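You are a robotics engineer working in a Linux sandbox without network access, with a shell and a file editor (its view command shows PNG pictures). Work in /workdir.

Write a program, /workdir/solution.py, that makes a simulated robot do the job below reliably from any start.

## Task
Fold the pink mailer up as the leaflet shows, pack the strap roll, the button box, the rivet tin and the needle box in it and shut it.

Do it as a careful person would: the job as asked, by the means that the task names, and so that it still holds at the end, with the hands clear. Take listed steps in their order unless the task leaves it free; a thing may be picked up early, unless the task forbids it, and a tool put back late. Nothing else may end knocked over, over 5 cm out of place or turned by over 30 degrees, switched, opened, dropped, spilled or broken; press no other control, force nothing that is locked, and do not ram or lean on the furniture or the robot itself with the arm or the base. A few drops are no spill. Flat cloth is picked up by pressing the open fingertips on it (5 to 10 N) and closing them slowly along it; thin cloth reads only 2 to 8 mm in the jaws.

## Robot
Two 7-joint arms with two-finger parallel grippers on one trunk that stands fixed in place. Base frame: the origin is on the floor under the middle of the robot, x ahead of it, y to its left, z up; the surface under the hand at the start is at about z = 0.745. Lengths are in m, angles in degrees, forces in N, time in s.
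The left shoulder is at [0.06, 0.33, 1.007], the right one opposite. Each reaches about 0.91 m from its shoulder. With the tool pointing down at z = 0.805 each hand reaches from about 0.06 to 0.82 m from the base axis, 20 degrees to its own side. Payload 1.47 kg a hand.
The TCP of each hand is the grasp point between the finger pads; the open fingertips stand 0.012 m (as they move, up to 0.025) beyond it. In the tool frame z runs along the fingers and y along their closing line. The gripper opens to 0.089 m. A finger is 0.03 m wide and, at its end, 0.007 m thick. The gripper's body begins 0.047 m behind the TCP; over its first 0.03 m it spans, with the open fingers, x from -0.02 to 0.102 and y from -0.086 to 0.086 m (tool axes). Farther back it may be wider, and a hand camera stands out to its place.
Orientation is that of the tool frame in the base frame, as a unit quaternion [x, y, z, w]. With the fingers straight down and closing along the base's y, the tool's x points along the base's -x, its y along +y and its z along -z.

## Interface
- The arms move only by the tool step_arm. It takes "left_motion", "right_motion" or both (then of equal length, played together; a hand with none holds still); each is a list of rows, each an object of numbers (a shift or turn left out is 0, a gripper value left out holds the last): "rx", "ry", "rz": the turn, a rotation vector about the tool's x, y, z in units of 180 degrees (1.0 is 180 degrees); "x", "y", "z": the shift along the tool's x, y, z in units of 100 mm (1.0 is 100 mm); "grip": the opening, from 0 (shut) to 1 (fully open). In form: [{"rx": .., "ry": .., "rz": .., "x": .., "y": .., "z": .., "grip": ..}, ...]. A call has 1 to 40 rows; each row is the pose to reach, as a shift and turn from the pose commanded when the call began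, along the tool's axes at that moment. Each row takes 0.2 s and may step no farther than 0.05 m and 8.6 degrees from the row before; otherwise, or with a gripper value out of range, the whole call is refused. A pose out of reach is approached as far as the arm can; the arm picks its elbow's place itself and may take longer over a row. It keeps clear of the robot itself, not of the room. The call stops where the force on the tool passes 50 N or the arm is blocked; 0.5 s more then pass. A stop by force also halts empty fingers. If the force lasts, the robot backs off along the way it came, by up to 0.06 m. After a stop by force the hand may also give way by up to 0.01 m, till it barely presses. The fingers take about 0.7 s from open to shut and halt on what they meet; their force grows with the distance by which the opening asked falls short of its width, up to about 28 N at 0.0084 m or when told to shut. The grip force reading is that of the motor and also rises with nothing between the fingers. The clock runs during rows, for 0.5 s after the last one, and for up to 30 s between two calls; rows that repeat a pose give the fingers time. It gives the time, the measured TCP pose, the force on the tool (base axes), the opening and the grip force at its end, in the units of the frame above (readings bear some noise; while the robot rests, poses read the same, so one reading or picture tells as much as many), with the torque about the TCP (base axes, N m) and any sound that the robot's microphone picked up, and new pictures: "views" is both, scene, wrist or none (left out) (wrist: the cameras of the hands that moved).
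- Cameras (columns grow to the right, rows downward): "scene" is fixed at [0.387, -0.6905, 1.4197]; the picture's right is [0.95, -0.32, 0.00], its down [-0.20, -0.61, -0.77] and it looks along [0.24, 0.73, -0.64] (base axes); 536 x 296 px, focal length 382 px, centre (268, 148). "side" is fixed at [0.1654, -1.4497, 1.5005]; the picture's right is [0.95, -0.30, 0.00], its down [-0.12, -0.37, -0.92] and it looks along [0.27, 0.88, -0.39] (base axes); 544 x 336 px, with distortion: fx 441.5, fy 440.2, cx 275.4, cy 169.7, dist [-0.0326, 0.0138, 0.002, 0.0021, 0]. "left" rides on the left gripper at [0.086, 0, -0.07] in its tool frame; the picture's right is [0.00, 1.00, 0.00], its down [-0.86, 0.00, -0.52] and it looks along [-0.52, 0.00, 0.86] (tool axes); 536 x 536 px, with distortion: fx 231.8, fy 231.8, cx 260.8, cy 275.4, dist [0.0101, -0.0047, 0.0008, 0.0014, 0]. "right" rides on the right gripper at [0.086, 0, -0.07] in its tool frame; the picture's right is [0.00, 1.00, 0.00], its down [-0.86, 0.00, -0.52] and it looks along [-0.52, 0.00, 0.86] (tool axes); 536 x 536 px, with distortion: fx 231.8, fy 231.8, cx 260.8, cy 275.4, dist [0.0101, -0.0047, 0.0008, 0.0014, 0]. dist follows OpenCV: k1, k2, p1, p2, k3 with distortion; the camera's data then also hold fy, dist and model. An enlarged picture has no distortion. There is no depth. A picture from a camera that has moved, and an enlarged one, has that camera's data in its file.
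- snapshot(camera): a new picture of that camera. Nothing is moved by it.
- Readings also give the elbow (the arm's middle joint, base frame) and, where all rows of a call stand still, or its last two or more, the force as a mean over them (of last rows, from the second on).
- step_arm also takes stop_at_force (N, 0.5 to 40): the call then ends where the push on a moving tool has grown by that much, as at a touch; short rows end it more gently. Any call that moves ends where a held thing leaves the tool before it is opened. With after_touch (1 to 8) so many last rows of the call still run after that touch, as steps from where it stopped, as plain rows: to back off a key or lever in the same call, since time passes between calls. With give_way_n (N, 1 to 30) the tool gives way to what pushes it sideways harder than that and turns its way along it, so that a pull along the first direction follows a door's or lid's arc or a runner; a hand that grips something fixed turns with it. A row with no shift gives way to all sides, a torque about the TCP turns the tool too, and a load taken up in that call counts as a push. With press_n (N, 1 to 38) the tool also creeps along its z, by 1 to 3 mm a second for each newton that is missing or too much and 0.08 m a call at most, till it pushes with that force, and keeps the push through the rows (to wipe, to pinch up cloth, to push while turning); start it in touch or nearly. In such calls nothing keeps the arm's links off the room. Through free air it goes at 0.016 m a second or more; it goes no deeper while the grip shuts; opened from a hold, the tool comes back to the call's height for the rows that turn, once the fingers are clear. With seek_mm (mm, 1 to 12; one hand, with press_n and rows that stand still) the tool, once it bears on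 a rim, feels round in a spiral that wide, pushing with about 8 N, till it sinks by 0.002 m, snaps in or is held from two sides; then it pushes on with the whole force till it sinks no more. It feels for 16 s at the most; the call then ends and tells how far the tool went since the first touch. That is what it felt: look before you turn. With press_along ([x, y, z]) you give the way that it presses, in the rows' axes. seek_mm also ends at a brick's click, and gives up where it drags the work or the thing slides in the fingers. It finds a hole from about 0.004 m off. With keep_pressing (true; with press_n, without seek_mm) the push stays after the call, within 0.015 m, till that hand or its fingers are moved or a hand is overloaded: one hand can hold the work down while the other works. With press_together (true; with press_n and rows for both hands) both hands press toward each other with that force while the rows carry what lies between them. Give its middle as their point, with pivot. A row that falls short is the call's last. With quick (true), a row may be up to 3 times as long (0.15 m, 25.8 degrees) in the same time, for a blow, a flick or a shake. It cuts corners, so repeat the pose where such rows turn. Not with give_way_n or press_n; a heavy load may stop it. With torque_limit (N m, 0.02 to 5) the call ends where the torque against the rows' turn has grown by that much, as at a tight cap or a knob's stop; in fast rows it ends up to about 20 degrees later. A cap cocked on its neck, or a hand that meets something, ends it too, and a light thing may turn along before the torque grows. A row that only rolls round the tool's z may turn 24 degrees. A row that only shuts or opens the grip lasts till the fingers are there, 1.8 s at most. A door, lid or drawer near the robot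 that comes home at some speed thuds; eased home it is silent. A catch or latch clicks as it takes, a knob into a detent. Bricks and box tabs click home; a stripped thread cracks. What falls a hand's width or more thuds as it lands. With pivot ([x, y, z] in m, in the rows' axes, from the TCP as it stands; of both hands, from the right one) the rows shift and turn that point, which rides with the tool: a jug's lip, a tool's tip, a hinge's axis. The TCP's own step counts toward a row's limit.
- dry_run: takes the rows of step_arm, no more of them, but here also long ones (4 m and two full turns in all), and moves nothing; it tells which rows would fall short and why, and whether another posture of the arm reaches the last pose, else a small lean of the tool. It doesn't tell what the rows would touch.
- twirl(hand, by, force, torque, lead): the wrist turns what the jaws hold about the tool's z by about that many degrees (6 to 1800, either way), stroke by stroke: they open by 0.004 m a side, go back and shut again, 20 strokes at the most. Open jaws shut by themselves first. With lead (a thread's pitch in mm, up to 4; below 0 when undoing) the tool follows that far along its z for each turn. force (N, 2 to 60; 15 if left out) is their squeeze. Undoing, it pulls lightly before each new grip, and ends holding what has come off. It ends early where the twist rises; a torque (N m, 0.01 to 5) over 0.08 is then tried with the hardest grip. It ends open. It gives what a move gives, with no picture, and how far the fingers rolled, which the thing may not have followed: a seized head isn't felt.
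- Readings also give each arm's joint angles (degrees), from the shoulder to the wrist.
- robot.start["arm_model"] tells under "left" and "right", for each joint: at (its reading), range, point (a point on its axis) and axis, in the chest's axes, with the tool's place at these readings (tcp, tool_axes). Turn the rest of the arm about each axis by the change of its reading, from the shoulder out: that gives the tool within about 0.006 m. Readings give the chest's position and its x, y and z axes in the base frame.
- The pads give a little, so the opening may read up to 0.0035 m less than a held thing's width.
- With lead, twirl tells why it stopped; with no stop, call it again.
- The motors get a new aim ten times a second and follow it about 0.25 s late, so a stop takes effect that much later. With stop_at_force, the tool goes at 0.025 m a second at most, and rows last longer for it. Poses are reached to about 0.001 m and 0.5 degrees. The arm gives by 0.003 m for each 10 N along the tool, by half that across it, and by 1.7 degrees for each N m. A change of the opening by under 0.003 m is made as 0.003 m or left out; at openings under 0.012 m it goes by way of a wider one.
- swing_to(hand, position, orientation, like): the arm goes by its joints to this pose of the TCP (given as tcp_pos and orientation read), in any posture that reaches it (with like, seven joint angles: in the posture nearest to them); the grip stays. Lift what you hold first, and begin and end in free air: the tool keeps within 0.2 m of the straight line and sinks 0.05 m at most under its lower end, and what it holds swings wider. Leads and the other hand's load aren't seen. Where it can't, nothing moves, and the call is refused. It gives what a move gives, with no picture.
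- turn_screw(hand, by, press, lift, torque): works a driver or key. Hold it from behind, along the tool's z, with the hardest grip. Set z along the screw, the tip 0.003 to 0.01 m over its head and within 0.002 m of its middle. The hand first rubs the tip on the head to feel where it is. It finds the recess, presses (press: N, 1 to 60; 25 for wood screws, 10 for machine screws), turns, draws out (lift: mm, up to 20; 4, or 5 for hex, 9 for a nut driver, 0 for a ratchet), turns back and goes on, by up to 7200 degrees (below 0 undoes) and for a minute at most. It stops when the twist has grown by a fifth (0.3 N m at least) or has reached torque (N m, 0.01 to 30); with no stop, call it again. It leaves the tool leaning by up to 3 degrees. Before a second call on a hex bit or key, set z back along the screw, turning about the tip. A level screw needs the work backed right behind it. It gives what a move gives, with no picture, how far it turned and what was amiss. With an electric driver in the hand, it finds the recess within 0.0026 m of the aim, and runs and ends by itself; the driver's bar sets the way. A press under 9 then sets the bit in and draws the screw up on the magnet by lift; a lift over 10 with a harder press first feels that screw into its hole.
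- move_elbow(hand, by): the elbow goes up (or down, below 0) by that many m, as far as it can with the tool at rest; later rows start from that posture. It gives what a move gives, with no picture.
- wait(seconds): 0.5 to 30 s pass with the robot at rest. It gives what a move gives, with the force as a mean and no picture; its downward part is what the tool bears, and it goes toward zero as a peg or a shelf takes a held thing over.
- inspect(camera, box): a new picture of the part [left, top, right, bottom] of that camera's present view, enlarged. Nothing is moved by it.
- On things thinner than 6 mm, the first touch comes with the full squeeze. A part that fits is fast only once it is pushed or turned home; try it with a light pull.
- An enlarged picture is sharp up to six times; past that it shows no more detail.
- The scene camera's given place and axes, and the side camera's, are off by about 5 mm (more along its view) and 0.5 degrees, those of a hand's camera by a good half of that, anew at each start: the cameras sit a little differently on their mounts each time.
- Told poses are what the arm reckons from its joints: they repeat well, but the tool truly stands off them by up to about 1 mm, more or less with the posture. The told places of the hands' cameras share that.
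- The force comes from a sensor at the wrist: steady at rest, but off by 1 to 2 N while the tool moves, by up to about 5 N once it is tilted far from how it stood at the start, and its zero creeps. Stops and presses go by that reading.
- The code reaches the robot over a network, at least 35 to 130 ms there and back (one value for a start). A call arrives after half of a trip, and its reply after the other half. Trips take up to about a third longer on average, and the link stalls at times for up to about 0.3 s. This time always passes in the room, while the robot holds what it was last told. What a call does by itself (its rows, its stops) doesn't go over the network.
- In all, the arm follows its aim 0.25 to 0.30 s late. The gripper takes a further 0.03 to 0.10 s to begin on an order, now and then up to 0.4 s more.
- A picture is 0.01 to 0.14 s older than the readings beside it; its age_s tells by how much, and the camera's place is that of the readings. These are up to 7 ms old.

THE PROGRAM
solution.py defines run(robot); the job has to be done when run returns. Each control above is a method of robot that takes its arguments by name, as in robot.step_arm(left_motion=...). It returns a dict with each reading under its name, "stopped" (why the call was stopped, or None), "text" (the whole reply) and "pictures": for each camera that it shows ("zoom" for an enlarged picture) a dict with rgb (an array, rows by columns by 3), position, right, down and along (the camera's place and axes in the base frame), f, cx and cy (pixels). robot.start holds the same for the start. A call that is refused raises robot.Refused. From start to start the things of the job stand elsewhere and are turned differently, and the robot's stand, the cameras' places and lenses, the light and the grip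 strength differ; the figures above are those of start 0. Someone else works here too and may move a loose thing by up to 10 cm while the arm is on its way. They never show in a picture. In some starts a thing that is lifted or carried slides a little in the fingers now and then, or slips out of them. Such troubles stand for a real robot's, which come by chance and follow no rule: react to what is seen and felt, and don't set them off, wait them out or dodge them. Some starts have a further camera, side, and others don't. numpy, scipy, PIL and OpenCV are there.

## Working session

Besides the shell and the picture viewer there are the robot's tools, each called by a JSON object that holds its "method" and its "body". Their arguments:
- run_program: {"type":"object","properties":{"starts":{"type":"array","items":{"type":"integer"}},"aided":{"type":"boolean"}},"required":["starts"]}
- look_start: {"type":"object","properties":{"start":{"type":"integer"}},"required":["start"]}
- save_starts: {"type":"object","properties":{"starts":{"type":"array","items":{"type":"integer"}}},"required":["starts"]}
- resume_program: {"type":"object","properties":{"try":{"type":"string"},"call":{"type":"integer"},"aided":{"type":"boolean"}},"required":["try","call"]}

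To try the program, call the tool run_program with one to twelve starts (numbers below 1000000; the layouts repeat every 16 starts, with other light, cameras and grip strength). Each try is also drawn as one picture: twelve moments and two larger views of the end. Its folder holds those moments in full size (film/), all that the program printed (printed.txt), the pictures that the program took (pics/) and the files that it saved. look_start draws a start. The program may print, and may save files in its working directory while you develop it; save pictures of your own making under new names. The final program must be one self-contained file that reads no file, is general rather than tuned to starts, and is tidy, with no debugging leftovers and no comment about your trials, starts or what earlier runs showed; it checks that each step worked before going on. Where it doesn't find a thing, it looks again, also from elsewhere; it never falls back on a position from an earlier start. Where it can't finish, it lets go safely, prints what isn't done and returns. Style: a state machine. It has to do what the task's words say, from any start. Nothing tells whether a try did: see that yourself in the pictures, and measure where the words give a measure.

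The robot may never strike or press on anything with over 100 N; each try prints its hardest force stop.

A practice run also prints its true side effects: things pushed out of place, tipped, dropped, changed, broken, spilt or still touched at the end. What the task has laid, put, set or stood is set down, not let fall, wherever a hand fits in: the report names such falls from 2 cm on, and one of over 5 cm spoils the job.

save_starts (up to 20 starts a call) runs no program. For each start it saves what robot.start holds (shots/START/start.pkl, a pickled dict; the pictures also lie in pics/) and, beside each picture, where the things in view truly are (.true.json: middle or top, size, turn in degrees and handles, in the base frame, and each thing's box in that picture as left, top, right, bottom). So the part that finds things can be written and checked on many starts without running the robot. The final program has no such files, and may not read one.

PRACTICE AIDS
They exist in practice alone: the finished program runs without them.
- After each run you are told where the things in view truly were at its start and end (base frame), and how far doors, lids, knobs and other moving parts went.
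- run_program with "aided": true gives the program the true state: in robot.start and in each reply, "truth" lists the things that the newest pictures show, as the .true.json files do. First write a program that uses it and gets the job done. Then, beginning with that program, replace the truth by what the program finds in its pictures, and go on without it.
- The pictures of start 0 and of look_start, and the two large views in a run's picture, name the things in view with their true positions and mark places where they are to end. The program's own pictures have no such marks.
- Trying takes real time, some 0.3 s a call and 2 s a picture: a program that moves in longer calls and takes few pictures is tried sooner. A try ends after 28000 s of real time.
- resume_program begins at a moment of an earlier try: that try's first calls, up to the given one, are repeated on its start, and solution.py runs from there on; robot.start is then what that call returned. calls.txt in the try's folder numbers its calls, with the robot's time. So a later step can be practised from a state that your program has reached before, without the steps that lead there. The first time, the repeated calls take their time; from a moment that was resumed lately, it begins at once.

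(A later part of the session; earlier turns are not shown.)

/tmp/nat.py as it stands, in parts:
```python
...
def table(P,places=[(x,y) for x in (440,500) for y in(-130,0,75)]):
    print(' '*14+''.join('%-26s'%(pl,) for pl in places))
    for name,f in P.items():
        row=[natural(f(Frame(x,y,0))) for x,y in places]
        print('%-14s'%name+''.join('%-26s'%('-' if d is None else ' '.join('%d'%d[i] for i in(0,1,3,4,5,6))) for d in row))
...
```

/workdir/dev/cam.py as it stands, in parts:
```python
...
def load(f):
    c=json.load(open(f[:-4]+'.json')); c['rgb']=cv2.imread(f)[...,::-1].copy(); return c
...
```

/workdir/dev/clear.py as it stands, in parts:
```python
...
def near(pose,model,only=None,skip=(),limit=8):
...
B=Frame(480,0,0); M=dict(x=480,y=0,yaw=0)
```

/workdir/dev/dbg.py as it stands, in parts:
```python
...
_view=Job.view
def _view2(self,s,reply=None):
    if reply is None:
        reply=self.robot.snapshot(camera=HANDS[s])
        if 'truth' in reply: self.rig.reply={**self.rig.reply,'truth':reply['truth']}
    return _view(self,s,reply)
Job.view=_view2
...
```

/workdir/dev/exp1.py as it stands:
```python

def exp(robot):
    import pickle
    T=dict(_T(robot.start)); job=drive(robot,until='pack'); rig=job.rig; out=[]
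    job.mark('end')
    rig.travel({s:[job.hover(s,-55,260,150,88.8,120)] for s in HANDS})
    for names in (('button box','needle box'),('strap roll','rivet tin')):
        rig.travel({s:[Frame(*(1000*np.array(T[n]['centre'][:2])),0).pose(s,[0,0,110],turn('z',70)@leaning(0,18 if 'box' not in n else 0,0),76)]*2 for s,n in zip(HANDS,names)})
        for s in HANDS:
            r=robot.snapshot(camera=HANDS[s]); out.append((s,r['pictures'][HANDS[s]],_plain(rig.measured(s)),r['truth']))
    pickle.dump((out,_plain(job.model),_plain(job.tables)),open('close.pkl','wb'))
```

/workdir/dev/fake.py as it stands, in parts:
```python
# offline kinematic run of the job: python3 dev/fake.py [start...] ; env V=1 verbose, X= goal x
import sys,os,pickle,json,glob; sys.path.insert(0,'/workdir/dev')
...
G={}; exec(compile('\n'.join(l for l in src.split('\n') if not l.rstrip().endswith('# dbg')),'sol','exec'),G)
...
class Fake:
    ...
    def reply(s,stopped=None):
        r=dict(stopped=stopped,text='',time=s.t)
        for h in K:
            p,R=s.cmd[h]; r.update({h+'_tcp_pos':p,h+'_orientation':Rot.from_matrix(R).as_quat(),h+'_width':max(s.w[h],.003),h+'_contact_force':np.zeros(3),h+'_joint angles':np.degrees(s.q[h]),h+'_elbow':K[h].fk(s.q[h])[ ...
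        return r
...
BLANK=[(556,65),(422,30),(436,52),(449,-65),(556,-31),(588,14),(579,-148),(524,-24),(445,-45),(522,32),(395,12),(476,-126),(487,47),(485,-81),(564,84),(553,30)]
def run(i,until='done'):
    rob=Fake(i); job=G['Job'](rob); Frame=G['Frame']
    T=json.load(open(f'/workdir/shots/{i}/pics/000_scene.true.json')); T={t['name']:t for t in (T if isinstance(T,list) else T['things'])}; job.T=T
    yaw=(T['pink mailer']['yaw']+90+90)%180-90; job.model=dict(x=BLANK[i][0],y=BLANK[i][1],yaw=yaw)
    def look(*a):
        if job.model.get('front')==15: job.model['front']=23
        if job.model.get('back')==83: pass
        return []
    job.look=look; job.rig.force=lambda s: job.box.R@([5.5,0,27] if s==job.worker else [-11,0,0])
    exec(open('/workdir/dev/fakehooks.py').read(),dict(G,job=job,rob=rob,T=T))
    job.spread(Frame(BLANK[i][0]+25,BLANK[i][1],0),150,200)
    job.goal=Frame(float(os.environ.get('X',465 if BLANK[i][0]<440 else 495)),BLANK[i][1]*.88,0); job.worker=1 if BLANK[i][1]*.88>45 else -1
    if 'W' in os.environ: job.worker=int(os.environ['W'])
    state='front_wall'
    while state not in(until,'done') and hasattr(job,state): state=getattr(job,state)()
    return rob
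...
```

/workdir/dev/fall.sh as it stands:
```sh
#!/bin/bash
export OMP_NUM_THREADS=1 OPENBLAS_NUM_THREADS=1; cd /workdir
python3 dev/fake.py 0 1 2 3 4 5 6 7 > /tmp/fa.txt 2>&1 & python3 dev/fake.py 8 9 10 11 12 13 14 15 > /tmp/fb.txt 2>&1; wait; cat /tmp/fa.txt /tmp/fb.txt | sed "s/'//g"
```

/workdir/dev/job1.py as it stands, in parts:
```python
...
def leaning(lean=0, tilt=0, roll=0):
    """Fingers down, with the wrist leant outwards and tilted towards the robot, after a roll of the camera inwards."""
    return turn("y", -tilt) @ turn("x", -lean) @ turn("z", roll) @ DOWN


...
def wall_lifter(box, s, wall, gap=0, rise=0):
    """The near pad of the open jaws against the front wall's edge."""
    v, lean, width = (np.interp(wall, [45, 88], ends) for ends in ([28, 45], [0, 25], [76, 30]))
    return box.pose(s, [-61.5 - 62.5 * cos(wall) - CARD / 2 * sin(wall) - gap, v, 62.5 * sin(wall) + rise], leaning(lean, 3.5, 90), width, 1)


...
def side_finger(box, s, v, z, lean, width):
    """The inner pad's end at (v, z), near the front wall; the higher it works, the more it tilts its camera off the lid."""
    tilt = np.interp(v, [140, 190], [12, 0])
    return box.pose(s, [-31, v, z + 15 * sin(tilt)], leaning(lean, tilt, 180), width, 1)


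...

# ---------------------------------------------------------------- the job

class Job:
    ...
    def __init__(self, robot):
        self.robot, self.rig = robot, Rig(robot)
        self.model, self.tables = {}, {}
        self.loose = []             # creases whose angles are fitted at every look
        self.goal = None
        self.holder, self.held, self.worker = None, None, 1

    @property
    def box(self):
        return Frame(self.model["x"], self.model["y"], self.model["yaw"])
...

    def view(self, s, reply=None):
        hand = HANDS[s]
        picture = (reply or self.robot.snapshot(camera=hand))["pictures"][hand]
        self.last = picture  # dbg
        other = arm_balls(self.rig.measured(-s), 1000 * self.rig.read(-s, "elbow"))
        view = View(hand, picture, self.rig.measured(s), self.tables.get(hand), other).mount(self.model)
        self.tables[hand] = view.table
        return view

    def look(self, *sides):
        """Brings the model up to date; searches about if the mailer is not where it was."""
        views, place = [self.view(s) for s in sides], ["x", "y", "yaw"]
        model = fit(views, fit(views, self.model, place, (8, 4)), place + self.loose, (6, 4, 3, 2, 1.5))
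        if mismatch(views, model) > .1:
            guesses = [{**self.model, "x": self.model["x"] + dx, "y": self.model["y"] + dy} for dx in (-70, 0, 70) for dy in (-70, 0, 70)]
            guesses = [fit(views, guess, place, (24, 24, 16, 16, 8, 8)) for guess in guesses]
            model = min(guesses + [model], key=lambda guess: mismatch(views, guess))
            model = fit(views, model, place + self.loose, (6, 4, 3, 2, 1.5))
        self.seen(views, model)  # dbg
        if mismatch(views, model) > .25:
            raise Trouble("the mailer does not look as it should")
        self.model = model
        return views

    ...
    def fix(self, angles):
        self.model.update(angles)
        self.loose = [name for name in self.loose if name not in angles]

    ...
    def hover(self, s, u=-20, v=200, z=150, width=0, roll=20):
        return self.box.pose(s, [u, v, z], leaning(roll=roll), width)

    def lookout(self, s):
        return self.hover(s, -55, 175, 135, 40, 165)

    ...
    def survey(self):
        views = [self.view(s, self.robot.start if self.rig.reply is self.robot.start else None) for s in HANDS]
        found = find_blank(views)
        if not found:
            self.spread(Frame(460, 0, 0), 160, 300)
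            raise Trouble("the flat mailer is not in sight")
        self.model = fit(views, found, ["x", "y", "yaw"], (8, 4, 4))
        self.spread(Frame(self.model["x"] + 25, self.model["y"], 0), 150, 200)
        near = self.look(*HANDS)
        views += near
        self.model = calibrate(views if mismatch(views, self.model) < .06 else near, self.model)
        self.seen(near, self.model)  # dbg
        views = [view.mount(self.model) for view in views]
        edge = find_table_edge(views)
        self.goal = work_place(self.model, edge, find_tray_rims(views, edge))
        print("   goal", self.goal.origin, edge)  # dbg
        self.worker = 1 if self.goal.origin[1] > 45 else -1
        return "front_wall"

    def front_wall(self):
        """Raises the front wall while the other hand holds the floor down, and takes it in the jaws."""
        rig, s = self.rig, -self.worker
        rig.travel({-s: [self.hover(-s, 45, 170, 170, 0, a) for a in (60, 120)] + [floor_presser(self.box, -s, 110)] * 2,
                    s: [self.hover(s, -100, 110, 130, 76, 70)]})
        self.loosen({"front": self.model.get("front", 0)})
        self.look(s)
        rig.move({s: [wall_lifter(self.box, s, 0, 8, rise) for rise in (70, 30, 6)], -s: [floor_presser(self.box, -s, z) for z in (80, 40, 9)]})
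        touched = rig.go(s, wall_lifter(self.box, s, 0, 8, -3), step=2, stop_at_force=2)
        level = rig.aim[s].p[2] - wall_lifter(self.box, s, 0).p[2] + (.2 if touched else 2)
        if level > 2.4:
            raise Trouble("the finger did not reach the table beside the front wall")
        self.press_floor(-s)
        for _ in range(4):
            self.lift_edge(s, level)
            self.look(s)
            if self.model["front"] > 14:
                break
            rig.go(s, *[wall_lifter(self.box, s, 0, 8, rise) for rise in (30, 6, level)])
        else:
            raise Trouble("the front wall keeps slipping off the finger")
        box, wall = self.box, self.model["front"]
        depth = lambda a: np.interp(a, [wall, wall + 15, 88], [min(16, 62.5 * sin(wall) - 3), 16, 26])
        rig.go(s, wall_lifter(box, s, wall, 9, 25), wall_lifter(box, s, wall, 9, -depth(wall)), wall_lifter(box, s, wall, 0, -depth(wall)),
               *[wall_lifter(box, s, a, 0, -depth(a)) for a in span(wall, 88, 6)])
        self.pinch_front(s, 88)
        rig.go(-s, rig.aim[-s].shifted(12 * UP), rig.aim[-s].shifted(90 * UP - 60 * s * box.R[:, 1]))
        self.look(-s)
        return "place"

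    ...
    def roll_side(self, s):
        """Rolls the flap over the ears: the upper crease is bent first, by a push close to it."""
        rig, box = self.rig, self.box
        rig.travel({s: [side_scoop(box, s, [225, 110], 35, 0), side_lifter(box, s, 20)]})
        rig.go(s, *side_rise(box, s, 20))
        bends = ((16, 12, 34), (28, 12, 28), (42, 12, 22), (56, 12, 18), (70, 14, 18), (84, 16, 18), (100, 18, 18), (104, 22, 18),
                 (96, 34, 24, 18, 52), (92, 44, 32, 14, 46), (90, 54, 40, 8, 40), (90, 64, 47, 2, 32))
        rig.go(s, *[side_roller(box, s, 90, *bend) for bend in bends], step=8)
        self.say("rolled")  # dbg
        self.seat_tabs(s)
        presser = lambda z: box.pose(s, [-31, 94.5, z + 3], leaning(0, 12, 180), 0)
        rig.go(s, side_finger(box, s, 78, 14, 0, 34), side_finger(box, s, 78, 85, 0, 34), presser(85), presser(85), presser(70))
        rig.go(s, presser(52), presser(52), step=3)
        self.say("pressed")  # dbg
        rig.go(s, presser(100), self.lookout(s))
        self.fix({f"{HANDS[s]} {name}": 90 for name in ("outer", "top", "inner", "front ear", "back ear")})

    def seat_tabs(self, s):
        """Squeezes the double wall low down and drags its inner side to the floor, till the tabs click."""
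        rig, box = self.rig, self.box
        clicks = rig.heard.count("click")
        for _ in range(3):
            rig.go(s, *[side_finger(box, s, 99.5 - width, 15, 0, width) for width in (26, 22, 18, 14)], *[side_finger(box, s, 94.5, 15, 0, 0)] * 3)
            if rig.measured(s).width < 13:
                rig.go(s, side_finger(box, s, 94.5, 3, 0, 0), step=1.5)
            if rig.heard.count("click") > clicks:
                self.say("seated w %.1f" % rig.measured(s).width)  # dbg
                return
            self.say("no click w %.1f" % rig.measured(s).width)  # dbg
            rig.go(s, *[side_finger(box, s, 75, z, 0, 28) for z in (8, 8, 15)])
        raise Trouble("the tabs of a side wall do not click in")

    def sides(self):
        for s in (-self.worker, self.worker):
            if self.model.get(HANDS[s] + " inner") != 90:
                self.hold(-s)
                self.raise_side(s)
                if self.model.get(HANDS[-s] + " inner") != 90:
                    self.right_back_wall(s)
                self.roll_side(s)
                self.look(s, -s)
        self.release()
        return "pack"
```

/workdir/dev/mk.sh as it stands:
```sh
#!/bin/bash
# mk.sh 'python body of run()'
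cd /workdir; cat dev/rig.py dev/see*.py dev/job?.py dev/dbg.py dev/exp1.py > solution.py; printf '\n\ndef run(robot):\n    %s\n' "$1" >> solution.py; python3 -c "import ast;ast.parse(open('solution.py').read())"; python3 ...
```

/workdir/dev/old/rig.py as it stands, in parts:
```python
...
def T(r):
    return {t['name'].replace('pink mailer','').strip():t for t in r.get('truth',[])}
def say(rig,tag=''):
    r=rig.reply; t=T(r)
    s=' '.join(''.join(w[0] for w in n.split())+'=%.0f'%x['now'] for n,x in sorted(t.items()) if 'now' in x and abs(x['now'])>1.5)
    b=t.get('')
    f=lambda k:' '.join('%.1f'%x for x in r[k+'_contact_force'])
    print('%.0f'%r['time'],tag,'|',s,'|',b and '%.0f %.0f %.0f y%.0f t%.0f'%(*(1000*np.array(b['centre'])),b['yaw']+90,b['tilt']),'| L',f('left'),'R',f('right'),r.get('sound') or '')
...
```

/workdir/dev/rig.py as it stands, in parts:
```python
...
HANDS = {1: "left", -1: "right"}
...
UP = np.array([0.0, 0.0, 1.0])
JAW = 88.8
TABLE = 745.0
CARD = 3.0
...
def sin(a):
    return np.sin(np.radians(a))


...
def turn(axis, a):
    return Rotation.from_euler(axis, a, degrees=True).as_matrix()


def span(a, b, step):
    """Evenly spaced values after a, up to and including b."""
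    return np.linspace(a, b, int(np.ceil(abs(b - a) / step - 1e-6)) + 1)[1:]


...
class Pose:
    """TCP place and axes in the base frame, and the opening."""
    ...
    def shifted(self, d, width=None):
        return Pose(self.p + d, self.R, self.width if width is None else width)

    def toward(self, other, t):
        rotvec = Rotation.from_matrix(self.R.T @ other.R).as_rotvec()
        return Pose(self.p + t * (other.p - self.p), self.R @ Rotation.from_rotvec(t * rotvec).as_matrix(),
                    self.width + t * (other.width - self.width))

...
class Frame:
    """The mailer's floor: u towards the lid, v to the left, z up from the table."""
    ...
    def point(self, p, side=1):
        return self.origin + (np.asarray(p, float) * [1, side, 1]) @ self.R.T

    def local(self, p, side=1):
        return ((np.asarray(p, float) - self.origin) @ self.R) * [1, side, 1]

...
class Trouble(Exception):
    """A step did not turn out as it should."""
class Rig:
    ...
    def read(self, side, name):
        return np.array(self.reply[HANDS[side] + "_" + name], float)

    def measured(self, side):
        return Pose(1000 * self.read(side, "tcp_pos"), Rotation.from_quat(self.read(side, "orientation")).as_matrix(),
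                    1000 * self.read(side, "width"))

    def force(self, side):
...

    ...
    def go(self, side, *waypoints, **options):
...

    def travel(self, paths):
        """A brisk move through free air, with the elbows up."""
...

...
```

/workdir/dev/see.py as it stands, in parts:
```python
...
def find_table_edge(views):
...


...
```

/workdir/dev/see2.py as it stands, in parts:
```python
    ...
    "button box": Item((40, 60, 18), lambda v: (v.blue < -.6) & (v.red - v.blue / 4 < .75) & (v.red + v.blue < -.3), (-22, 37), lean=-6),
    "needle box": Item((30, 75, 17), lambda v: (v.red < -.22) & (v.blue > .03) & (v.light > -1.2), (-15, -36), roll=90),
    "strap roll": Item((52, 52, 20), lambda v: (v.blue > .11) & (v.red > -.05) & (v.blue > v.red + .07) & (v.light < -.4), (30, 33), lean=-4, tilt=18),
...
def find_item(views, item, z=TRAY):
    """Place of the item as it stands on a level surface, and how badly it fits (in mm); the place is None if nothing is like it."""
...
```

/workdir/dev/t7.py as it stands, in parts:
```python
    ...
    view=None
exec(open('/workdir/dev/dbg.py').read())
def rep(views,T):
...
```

```bash
cd /workdir; python3 - <<'E'
s=open('dev/job1.py').read()
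head,job=s.split("# ---------------------------------------------------------------- the job\n")
head=head.rstrip()+'''


def item_grip(item, spot, s, rise=0, width=None):
    """Jaws round an item that stands at this spot, with the fingertips just clear of the ground."""
    lean = item.lean * s * np.sign(item.place[1])
    z = 2.5 + 15 * sin(item.tilt) + (item.width / 2 + 7) * sin(abs(lean)) + rise
    return spot.pose(s, [0, 0, z], leaning(lean, item.tilt, item.roll), item.width if width is None else min(width, JAW))


def roll_of(s, pose):
    """How far the camera is rolled inwards, within the range that the wrist can turn through."""
    return (np.degrees(np.arctan2(-s * pose.R[1, 0], -pose.R[0, 0])) + 60) % 360 - 60


def unwound(s, start, goal):
    """Poses from one downward pose to another that roll the way the wrist can."""
    rolls = [roll_of(s, pose) for pose in (start, goal)]
    a, b = [Pose(pose.p, turn("z", -s * roll) @ pose.R, pose.width) for pose, roll in zip((start, goal), rolls)]
    steps = [(t, a.toward(b, t)) for t in span(0, 1, 1 / (1 + abs(rolls[1] - rolls[0]) // 60))]
    return [Pose(pose.p, turn("z", s * np.interp(t, [0, 1], rolls)) @ pose.R, pose.width) for t, pose in steps]


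'''
job=job.replace('''        self.holder, self.held, self.worker = None, None, 1
''','''        self.holder, self.held, self.worker = None, None, 1
        self.spots, self.packed = {}, []            # where the items were last seen, and which of them are in
        self.item, self.carrier = None, None
''')
job=job.replace('''    def view(self, s, reply=None):''','''    def view(self, s, reply=None, hide=()):''')
job=job.replace('''1000 * self.rig.read(-s, "elbow"))
''','''1000 * self.rig.read(-s, "elbow")) + list(hide)
''')
job=job.replace('''        views, place = [self.view(s) for s in sides], ["x", "y", "yaw"]
''','''        things = [(self.box.point([*ITEMS[name].place, 12]), max(ITEMS[name].size) / 2 + 6) for name in self.packed]
        things += [(self.rig.aim[self.carrier].p - 25 * UP, 45)] if self.carrier else []
        views, place = [self.view(s, hide=things) for s in sides], ["x", "y", "yaw"]
''')
job=job.replace('''        edge = find_table_edge(views)
''','''        self.spots = {name: find_item(views, item)[0] for name, item in ITEMS.items()}
        edge = find_table_edge(views)
''')
job=job.replace('''        touched = rig.go(s, wall_lifter(self.box, s, 0, 8, -3), step=2, stop_at_force=2)
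        level = rig.aim[s].p[2] - wall_lifter(self.box, s, 0).p[2] + (.2 if touched else 2)
        if level > 2.4:
            raise Trouble("the finger did not reach the table beside the front wall")
''','''        idle = rig.force(s)[2]
        for depth in (2, 3.5, 5):
            rig.go(s, *[wall_lifter(self.box, s, 0, 8, -depth)] * 2, step=3)
            if rig.force(s)[2] - idle > 1.5:
                break
        level = rig.measured(s).p[2] - wall_lifter(self.box, s, 0).p[2]
        self.say("level %.1f" % level)  # dbg
        if level > 1.6:
            raise Trouble("the finger did not reach the table beside the front wall")
        rig.go(s, wall_lifter(self.box, s, 0, 8, level))
''')
a=job.index("        self.seat_tabs(s)\n"); b=job.index("    def sides(self)")
job=job[:a]+'''        self.seat_tabs(s)
        rig.go(s, self.lookout(s))
        self.fix({f"{HANDS[s]} {name}": 90 for name in ("outer", "top", "inner", "front ear", "back ear")})

    def seat_tabs(self, s):
        """Squeezes the double wall low down and drags its inner side to the floor, then presses on its top, till the tabs click."""
        rig, box = self.rig, self.box
        clicks = rig.heard.count("click")
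        presser = lambda z: box.pose(s, [-31, 94.5, z + 3], leaning(0, 12, 180), 0)
        for _ in range(5):
            rig.go(s, *[side_finger(box, s, 99.5 - width, 15, 0, width) for width in (26, 22, 18, 14)], *[side_finger(box, s, 94.5, 15, 0, 0)] * 3)
            self.say("squeezed w %.1f" % rig.measured(s).width)  # dbg
            if rig.measured(s).width > 13:
                rig.go(s, *[side_finger(box, s, 75, z, 0, 28) for z in (8, 8, 15)])
                continue
            rig.go(s, side_finger(box, s, 94.5, 5, 0, 0), step=1.5)
            self.say("dragged")  # dbg
            rig.go(s, side_finger(box, s, 78, 14, 0, 34), side_finger(box, s, 78, 85, 0, 34), presser(85), presser(85), presser(70))
            rig.go(s, presser(51), presser(51), step=3)
            self.say("pressed")  # dbg
            if rig.heard.count("click") > clicks:
                rig.go(s, presser(100))
                return
            rig.go(s, presser(85), *[side_finger(box, s, 60, z, 0, 46) for z in (85, 85, 25)])
        raise Trouble("the tabs of a side wall do not click in")

'''+job[b:]
job=job.rstrip()+'''

    def fly(self, s, *poses):
        """A brisk move through downward poses."""
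        self.rig.travel({s: [step for a, b in zip((self.rig.aim[s], *poses), poses) for step in unwound(s, a, b)]})

    def gate(self, s, pose):
        """This pose, moved to the free space beside the box through which a hand passes between box and tray."""
        return Pose(self.box.point([-50, 235, 135], s), pose.R, pose.width)

    def park(self, s):
        """Brings a hand to its lookout, round the lid."""
        if np.linalg.norm(self.rig.aim[s].p - self.lookout(s).p) > 15:
            self.fly(s, self.gate(s, self.rig.aim[s]), self.gate(s, self.lookout(s)), self.lookout(s))

    def search(self, name):
        """Looks for an item from high over both sides of the table."""
        for u, v in ((60, 300), (-40, 260), (160, 330)):
            for s in HANDS:
                self.fly(s, self.gate(s, self.rig.aim[s]), self.hover(s, u, v, 200, JAW, 45))
            spot, _ = find_item([self.view(s) for s in HANDS], ITEMS[name])
            if spot:
                return spot
        raise Trouble(f"the {name} is not in sight")

    def pack(self):
        waiting = [name for name in ITEMS if name not in self.packed]
        self.item = waiting[0] if waiting else None
        return "fetch" if waiting else "check_contents"

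    def fetch(self):
        """Comes down on an item, looking again on the way, and lifts it."""
        rig, name, item = self.rig, self.item, ITEMS[self.item]
        spot = self.spots.pop(name, None) or self.search(name)
        s, wide = 1 if self.box.local(spot.origin)[1] > 0 else -1, item.width + 20
        self.park(-s)
        route = [self.gate(s, rig.aim[s])] if self.box.local(rig.aim[s].p, s)[1] < 230 else []
        for rise in (120, 55, 55, 55):
            yaw = s * 40 if item.round else s * ((s * spot.yaw + item.roll - 20) % 180 + 20 - item.roll)
            aimed = Frame(*spot.origin[:2], yaw, TRAY)
            self.fly(s, *route, item_grip(item, aimed, s, rise, wide))
            spot, error = find_item([self.view(s)], item)
            self.say("item %s %s e %.1f" % (name, spot and (spot.origin.round(1), round(spot.yaw)), error) + str([t["centre"] for t in rig.reply.get("truth", []) if t["name"] == name]))  # dbg
            if not spot:
                raise Trouble(f"the {name} is no longer where it was")
            route = []
            if np.linalg.norm(spot.origin - aimed.origin) > 25:
                route = [rig.aim[s].shifted((120 - rise) * UP)]
            elif rise < 120 and error < 3:
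                break
        spot = Frame(*spot.origin[:2], yaw if item.round else yaw + (spot.yaw - yaw + 90) % 180 - 90, TRAY)
        rig.go(s, item_grip(item, spot, s, 24, wide))
        if rig.go(s, item_grip(item, spot, s, 0, wide), step=5, stop_at_force=5) and rig.aim[s].p[2] > item_grip(item, spot, s, 5, wide).p[2]:
            raise Trouble(f"a finger came down on something beside the {name}")
        shut = [Pose(pose.p, pose.R, 0) for pose in (item_grip(item, spot, s, rise) for rise in (0, 105))]
        rig.go(s, *[item_grip(item, spot, s, 0, item.width + gap) for gap in (13, 7, 2)], shut[0], shut[0])
        self.carrier = s
        self.check_grip()
        rig.go(s, shut[1])
        self.check_grip()
        return "stow"

    def check_grip(self):
        self.say("grip %.1f" % self.rig.measured(self.carrier).width)  # dbg
        if not -7 < self.rig.measured(self.carrier).width - ITEMS[self.item].width < 4:
            raise Trouble(f"the {self.item} is not in the jaws")

    def stow(self):
        """Carries the item round the lid and sets it down on the floor by touch."""
        rig, s, item = self.rig, self.carrier, ITEMS[self.item]

        def over(rise, back=0, width=None):
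            spot = Frame(*self.box.point([item.place[0] - back, item.place[1], 0])[:2], self.box.yaw, TABLE + CARD)
            pose = item_grip(item, spot, s, rise, width)
            return pose if width else Pose(pose.p, pose.R, 0)
        back = max(item.place[0] - 12, 0)
        self.fly(s, self.gate(s, over(0)))
        self.check_grip()
        self.look(-s)
        rig.go(s, over(100, back + 10), over(70, back), over(42, back), over(26))
        self.check_grip()
        touched = rig.go(s, over(-4), step=4, stop_at_force=3)
        rise = max(rig.measured(s).p[2] - over(0).p[2], 0)
        self.say("set down %s %.1f" % (touched, rig.measured(s).p[2] - over(0).p[2]))  # dbg
        self.check_grip()
        free = item.width + 8
        rig.go(s, over(rise), *[over(rise, 0, width) for width in (item.width, item.width + 4, free, free)], over(30, 0, free), over(110, back + 10, free))
        self.carrier = None
        self.packed.append(self.item)
        self.fly(s, self.gate(s, rig.aim[s]))
        return "pack"

    def check_contents(self):
        s = self.worker
        for hand in HANDS:
            self.park(hand)
        self.fly(s, self.hover(s, -40, 150, 140, 0, 90), self.hover(s, -15, 60, 140, 0, 90))
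        view = self.view(s)
        for name, item in ITEMS.items():
            spot, error = find_item([view], item, TABLE + CARD)
            self.say("in box %s %s %.1f" % (name, spot and self.box.local(spot.origin).round(1), error) + str([self.box.local(1000 * np.array(t["centre"])).round() for t in self.rig.reply.get("truth", []) if t["name"] == name]))  # dbg
        self.fly(s, self.hover(s, -40, 150, 140, 0, 90), self.lookout(s))
        self.look(*HANDS)
        return "wings"
'''
open('dev/job1.py','w').write(head+"# ---------------------------------------------------------------- the job\n"+job)
d=open('dev/dbg.py').read()
d=d.replace("def _view2(self,s,reply=None):","def _view2(self,s,reply=None,**k):").replace("return _view(self,s,reply)","return _view(self,s,reply,**k)")
open('dev/dbg.py','w').write(d)
open('dev/exp1.py','w').write('')
f=open('dev/fake.py').read()
f=f.replace("job.rig.force=lambda s: job.box.R@([5.5,0,27] if s==job.worker else [-11,0,0])","job.rig.force=lambda s: job.box.R@([5.5,0,27] if s==job.worker else [-11,0,0])\n    job.view=lambda *a,**k:None; job.check_grip=lambda:None; job.rig.heard=type('H',(),dict(count=lambda s,x,c=iter(range(9999)):next(c),__add__=lambda s,o:s))()\n    IT=ITEMPOS[i]; job.spots={n:Frame(*IT[n],750) for n in IT}; G['find_item']=lambda v,item,z=0:([Frame(*IT[n],750) for n in IT if G['ITEMS'][n] is item][0],1)")
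f=f.replace("def run(i,","def _it(i):\n    T={}\n    for f in glob.glob(f'/workdir/shots/{i}/pics/*.true.json'):\n        t=json.load(open(f)); T.update({x['name']:x for x in (t if isinstance(t,list) else t['things'])})\n    return {n:(1000*T[n]['centre'][0],1000*T[n]['centre'][1],T[n]['yaw']+90) for n in G['ITEMS']}\nITEMPOS=[_it(i) for i in range(16)]\ndef run(i,")
open('dev/fake.py','w').write(f)
E
V=1 dev/fall.sh 2>&1 | cut -c1-200 | head -70
cat > /tmp/c1.py <<'E'
from clear import *
BOX=dict(M,front=89,back=89,**{f'{h} {n}':90 for h in('left','right') for n in('outer','top','inner','front ear','back ear')})
if __name__=='__main__':
  for n,it in ITEMS.items():
    s=np.sign(it.place[1]); back=max(it.place[0]-12,0)
    for rise,b,w in((100,back+10,None),(70,back,None),(42,back,None),(26,0,None),(0,0,None),(0,0,it.width+8),(30,0,it.width+8)):
        print(n,rise,w,near(item_grip(it,Frame(*B.point([it.place[0]-b,it.place[1],0])[:2],0,748),s,rise,w),BOX,skip=('floor',)))
E
cd /tmp && PYTHONPATH=/workdir/dev python3 c1.py
```

```text
0 t=313 elbows 6 maxy 0.578 {wall: 0, err: 0, lim: 2, gap: 0, jump: 1, low: 0}
     back_wall:838 r lim -1 [74, 13, -22, 133, 132, 0, -174]
     back_wall:838 r jump 57 [74, 13, -22, 133, 132, 0, -174]
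     back_wall:847 l lim -0 [-65, 49, 65, 134, 40, 19, -175]
1 t=312 elbows 7 maxy 0.397 {wall: 0, err: 0, lim: 3, gap: 0, jump: 1, low: 0}
     back_wall:838 l jump 65 [-33, -9, 80, 151, 127, 8, -172]
     back_wall:838 l lim -1 [-31, -26, 82, 155, 139, 18, -174]
     back_wall:840 l lim -2 [-34, -21, 83, 154, 135, 16, -173]
     back_wall:847 r lim -0 [-40, 34, 50, 132, 77, 30, -175]
2 t=316 elbows 9 maxy 0.581 {wall: 0, err: 0, lim: 21, gap: 0, jump: 1, low: 0}
     release:746<back_wall:845 r jump 41 [-81, 11, 124, 150, 16, 13, -66]
     back_wall:847 l lim -0 [-74, 57, 72, 146, 22, 4, -175]
     back_wall:853 r lim -0 [-145, 8, 175, 137, -1, 51, 16]
     hold:727<ears:873 r lim -0 [-142, 10, 175, 141, 0, 43, 3]
     hold:730<ears:873 r lim -1 [-126, -10, 174, 142, 73, 11, -114]
     pinch_front:736<hold:731 r lim -1 [-126, -10, 174, 142, 73, 11, -114]
     release:746<hold:725 r lim -1 [-126, -10, 174, 142, 72, 11, -114]
     turn_ear:865<ears:876 r lim -0 [-172, -17, 175, 138, 91, 55, -60]
     turn_ear:866<ears:876 r lim -0 [-156, -21, 175, 138, 95, 55, -64]
     turn_ear:868<ears:876 r lim -1 [-157, -21, 174, 137, 93, 56, -64]
     ears:877 r lim -0 [-154, 9, 175, 141, 19, 45, -3]
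     hold:723<sides:935 r lim -0 [-145, 8, 175, 137, -1, 51, 16]
     roll_side:904<sides:939 r lim -0 [-165, -7, 175, 144, 62, 41, -43]
     roll_side:905<sides:939 r lim -0 [-144, 6, 175, 149, 33, 19, -1]
     roll_side:908<sides:939 r lim -0 [-137, -6, 175, 145, 51, 11, -12]
     fly:946<stow:1016 r lim -0 [-161, 9, 175, 142, -1, 47, -80]
     stow:1019 r lim -0 [-136, 0, 175, 137, -26, 35, -120]
     stow:1021 r lim -0 [-134, -26, 175, 118, 4, 37, -52]
     stow:1025 r lim -0 [-130, -11, 175, 121, -23, 41, -118]
     fly:946<stow:1028 r lim -2 [-132, -3, 173, 131, -24, 37, -119]
     fly:946<park:955 r lim -1 [-144, 8, 174, 137, -1, 51, 16]
     fly:946<fetch:982 r lim -3 [-146, 9, 172, 140, -2, 49, 12]
3 t=313 elbows 7 maxy 0.422 {wall: 0, err: 0, lim: 14, gap: 0, jump: 2, low: 0}
     back_wall:846 l jump 33 [-84, 12, 118, 144, 3, 25, -61]
     back_wall:847 r lim -1 [-17, 27, 13, 126, 75, 53, -174]
     back_wall:847 r jump 37 [-51, 37, 50, 129, 59, 35, -174]
     back_wall:853 l lim -1 [-157, 10, 174, 136, -1, 54, 3]
     hold:727<ears:873 l lim -0 [-137, -4, 175, 134, 39, 31, -84]
     hold:730<ears:873 l lim -0 [-130, -13, 175, 137, 67, 13, -111]
     pinch_front:736<hold:731 l lim -0 [-130, -13, 175, 137, 67, 13, -111]
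     release:746<hold:725 l lim -0 [-130, -13, 175, 137, 67, 13, -111]
     turn_ear:865<ears:876 l lim -0 [-170, -20, 175, 132, 91, 55, -57]
     turn_ear:866<ears:876 l lim -0 [-167, -13, 175, 146, 85, 59, -66]
     turn_ear:868<ears:876 l lim -1 [-157, -25, 174, 131, 92, 56, -61]
     ears:877 l lim -0 [-172, -19, 175, 134, 78, 62, -59]
     hold:723<sides:935 l lim -1 [-145, 2, 174, 130, 0, 52, 14]
     roll_side:904<sides:939 l lim -0 [-175, -25, 173, 108, 67, 71, -40]
     roll_side:905<sides:939 l lim -0 [-161, -7, 175, 138, 52, 39, -29]
     roll_side:908<sides:939 l lim -0 [-138, -11, 175, 138, 48, 13, -11]
4 t=316 elbows 6 maxy 0.399 {wall: 0, err: 0, lim: 1, gap: 0, jump: 1, low: 0}
     back_wall:847 r lim -0 [-69, 63, 70, 143, 15, -2, -175]
     back_wall:847 r jump 34 [-50, 39, 54, 130, 61, 30, -173]
5 t=322 elbows 12 maxy 0.391 {wall: 0, err: 1, lim: 36, gap: 0, jump: 2, low: 0}
     back_wall:838 l err 10 [91, 4, -46, 143, 124, 4, -173]
     back_wall:838 l lim -2 [91, 4, -46, 143, 124, 4, -173]
     back_wall:838 l jump 81 [91, 4, -46, 143, 124, 4, -173]
     back_wall:846 l lim -0 [175, 10, -140, 148, 53, 26, -102]
     back_wall:847 r lim -0 [-62, 64, 70, 143, 18, -8, -175]
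     back_wall:847 r jump 37 [-47, 42, 57, 129, 63, 23, -174]
     back_wall:853 l lim -0 [175, 13, -168, 139, 3, 54, -11]
     hold:727<ears:873 l lim -0 [175, 10, -140, 148, 53, 26, -102]
     hold:730<ears:873 l lim -0 [175, 4, -139, 147, 55, 21, -105]
     pinch_front:736<hold:731 l lim -0 [175, -9, -138, 145, 59, 10, -114]
     pinch_front:741<hold:731 l lim -0 [175, -11, -143, 141, 43, 21, -100]
     release:746<hold:725 l lim -2 [173, -10, -136, 146, 58, 10, -113]
     ears:874 l lim -0 [175, 8, -155, 136, 4, 51, 2]
     turn_ear:865<ears:876 l lim -2 [166, -16, -173, 126, 56, 62, -46]
     turn_ear:866<ears:876 l lim -0 [175, -24, -158, 133, 120, 36, -71]
     turn_ear:868<ears:876 l lim -1 [174, -23, -158, 135, 119, 37, -71]
     ears:877 l lim -2 [173, 8, -153, 136, 5, 51, 2]Traceback (most recent call last):
  File "/tmp/c1.py", line 1, in <module>
    from clear import *
  File "/workdir/dev/clear.py", line 2, in <module>
    from fake import *
  File "/workdir/dev/fake.py", line 4, in <module>
    import cv2
ModuleNotFoundError: No module named 'cv2'
```

```bash
cd /workdir; grep -E '^[0-9]|fetch|stow|check_cont|park' /tmp/fa.txt /tmp/fb.txt -h | grep -vE ' lim ' | sed "s/'//g" | cut -c1-160 | head -60; sed -i '1i import sys; sys.path.insert(0,"/workdir/dev")' /tmp/c1.py; python3 /tmp/c1.py
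```

```text
0 t=313 elbows 6 maxy 0.578 {wall: 0, err: 0, lim: 2, gap: 0, jump: 1, low: 0}
1 t=312 elbows 7 maxy 0.397 {wall: 0, err: 0, lim: 3, gap: 0, jump: 1, low: 0}
2 t=316 elbows 9 maxy 0.581 {wall: 0, err: 0, lim: 21, gap: 0, jump: 1, low: 0}
3 t=313 elbows 7 maxy 0.422 {wall: 0, err: 0, lim: 14, gap: 0, jump: 2, low: 0}
4 t=316 elbows 6 maxy 0.399 {wall: 0, err: 0, lim: 1, gap: 0, jump: 1, low: 0}
5 t=322 elbows 12 maxy 0.391 {wall: 0, err: 1, lim: 36, gap: 0, jump: 2, low: 0}
6 t=306 elbows 2 maxy 0.340 {wall: 0, err: 0, lim: 4, gap: 0, jump: 1, low: 0}
7 t=306 elbows 3 maxy 0.409 {wall: 0, err: 0, lim: 2, gap: 0, jump: 3, low: 0}
8 t=309 elbows 4 maxy 0.419 {wall: 0, err: 0, lim: 2, gap: 0, jump: 2, low: 0}
9 t=309 elbows 4 maxy 0.388 {wall: 0, err: 1, lim: 3, gap: 0, jump: 1, low: 0}
10 t=316 elbows 10 maxy 0.411 {wall: 0, err: 1, lim: 21, gap: 0, jump: 2, low: 0}
11 t=306 elbows 2 maxy 0.362 {wall: 0, err: 0, lim: 1, gap: 0, jump: 0, low: 0}
12 t=306 elbows 3 maxy 0.395 {wall: 0, err: 1, lim: 3, gap: 0, jump: 1, low: 0}
13 t=307 elbows 3 maxy 0.384 {wall: 0, err: 0, lim: 1, gap: 0, jump: 1, low: 0}
14 t=314 elbows 6 maxy 0.580 {wall: 0, err: 0, lim: 3, gap: 0, jump: 1, low: 0}
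15 t=311 elbows 6 maxy 0.388 {wall: 0, err: 1, lim: 3, gap: 0, jump: 2, low: 0}
button box 100 None []
button box 70 None []
button box 42 None []
button box 26 None []
button box 0 None ['knuckle/left top 3', 'knuckle/left inner 3']
button box 0 68 ['knuckle/left front ear 8', 'knuckle/left outer 6', 'knuckle/left top 1', 'knuckle/left inner 1']
button box 30 68 []
needle box 100 None []
needle box 70 None []
needle box 42 None []
needle box 26 None []
needle box 0 None ['knuckle/front 0']
needle box 0 38 ['knuckle/front 0', 'knuckle/lid 7']
needle box 30 38 ['knuckle/lid 8']
strap roll 100 None []
strap roll 70 None []
strap roll 42 None []
strap roll 26 None []
strap roll 0 None ['knuckle/left outer 7', 'knuckle/left top 3', 'knuckle/left inner 3', 'cam/front 4']
strap roll 0 60 ['knuckle/left outer 5', 'knuckle/left top 1', 'knuckle/left inner 1', 'black/lid 8', 'cam/front 3']
strap roll 30 60 []
rivet tin 100 None []
rivet tin 70 None []
rivet tin 42 None []
rivet tin 26 None []
rivet tin 0 None ['knuckle/right top 4', 'knuckle/right inner 4', 'cam/front 4']
rivet tin 0 58 ['knuckle/right outer 6', 'knuckle/right top 1', 'knuckle/right inner 1', 'black/lid 8', 'cam/front 3']
rivet tin 30 58 []
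```

```bash
cd /workdir; python3 - <<'E'
s=open('dev/job1.py').read()
s=s.replace('''    lean = item.lean * s * np.sign(item.place[1])
    z = 2.5 + 15 * sin(item.tilt) + (item.width / 2 + 7) * sin(abs(lean)) + rise
    return spot.pose(s, [0, 0, z], leaning(lean, item.tilt, item.roll), item.width if width is None else min(width, JAW))
''','''    R = leaning(item.lean * s * np.sign(item.place[1]), item.tilt, item.roll)
    z = 2.5 + np.abs(R[2, :2]) @ [15, item.width / 2 + 7] + rise
    return spot.pose(s, [0, 0, z], R, item.width if width is None else min(width, JAW))
''')
open('dev/job1.py','w').write(s)
s=open('dev/see2.py').read()
s=s.replace("(-15, -36), roll=90","(-15, -36), tilt=-4, roll=90")
open('dev/see2.py','w').write(s)
E
python3 /tmp/c1.py | grep needle; dev/mk.sh "drive(robot,until='wings')"
```

```text
needle box 100 None []
needle box 70 None ['knuckle/lid 8']
needle box 42 None ['knuckle/lid 7']
needle box 26 None ['knuckle/lid 7']
needle box 0 None ['knuckle/front 4', 'knuckle/lid 7']
needle box 0 38 ['knuckle/front 2', 'knuckle/back 7', 'knuckle/lid 3']
needle box 30 38 ['knuckle/lid 3']
```

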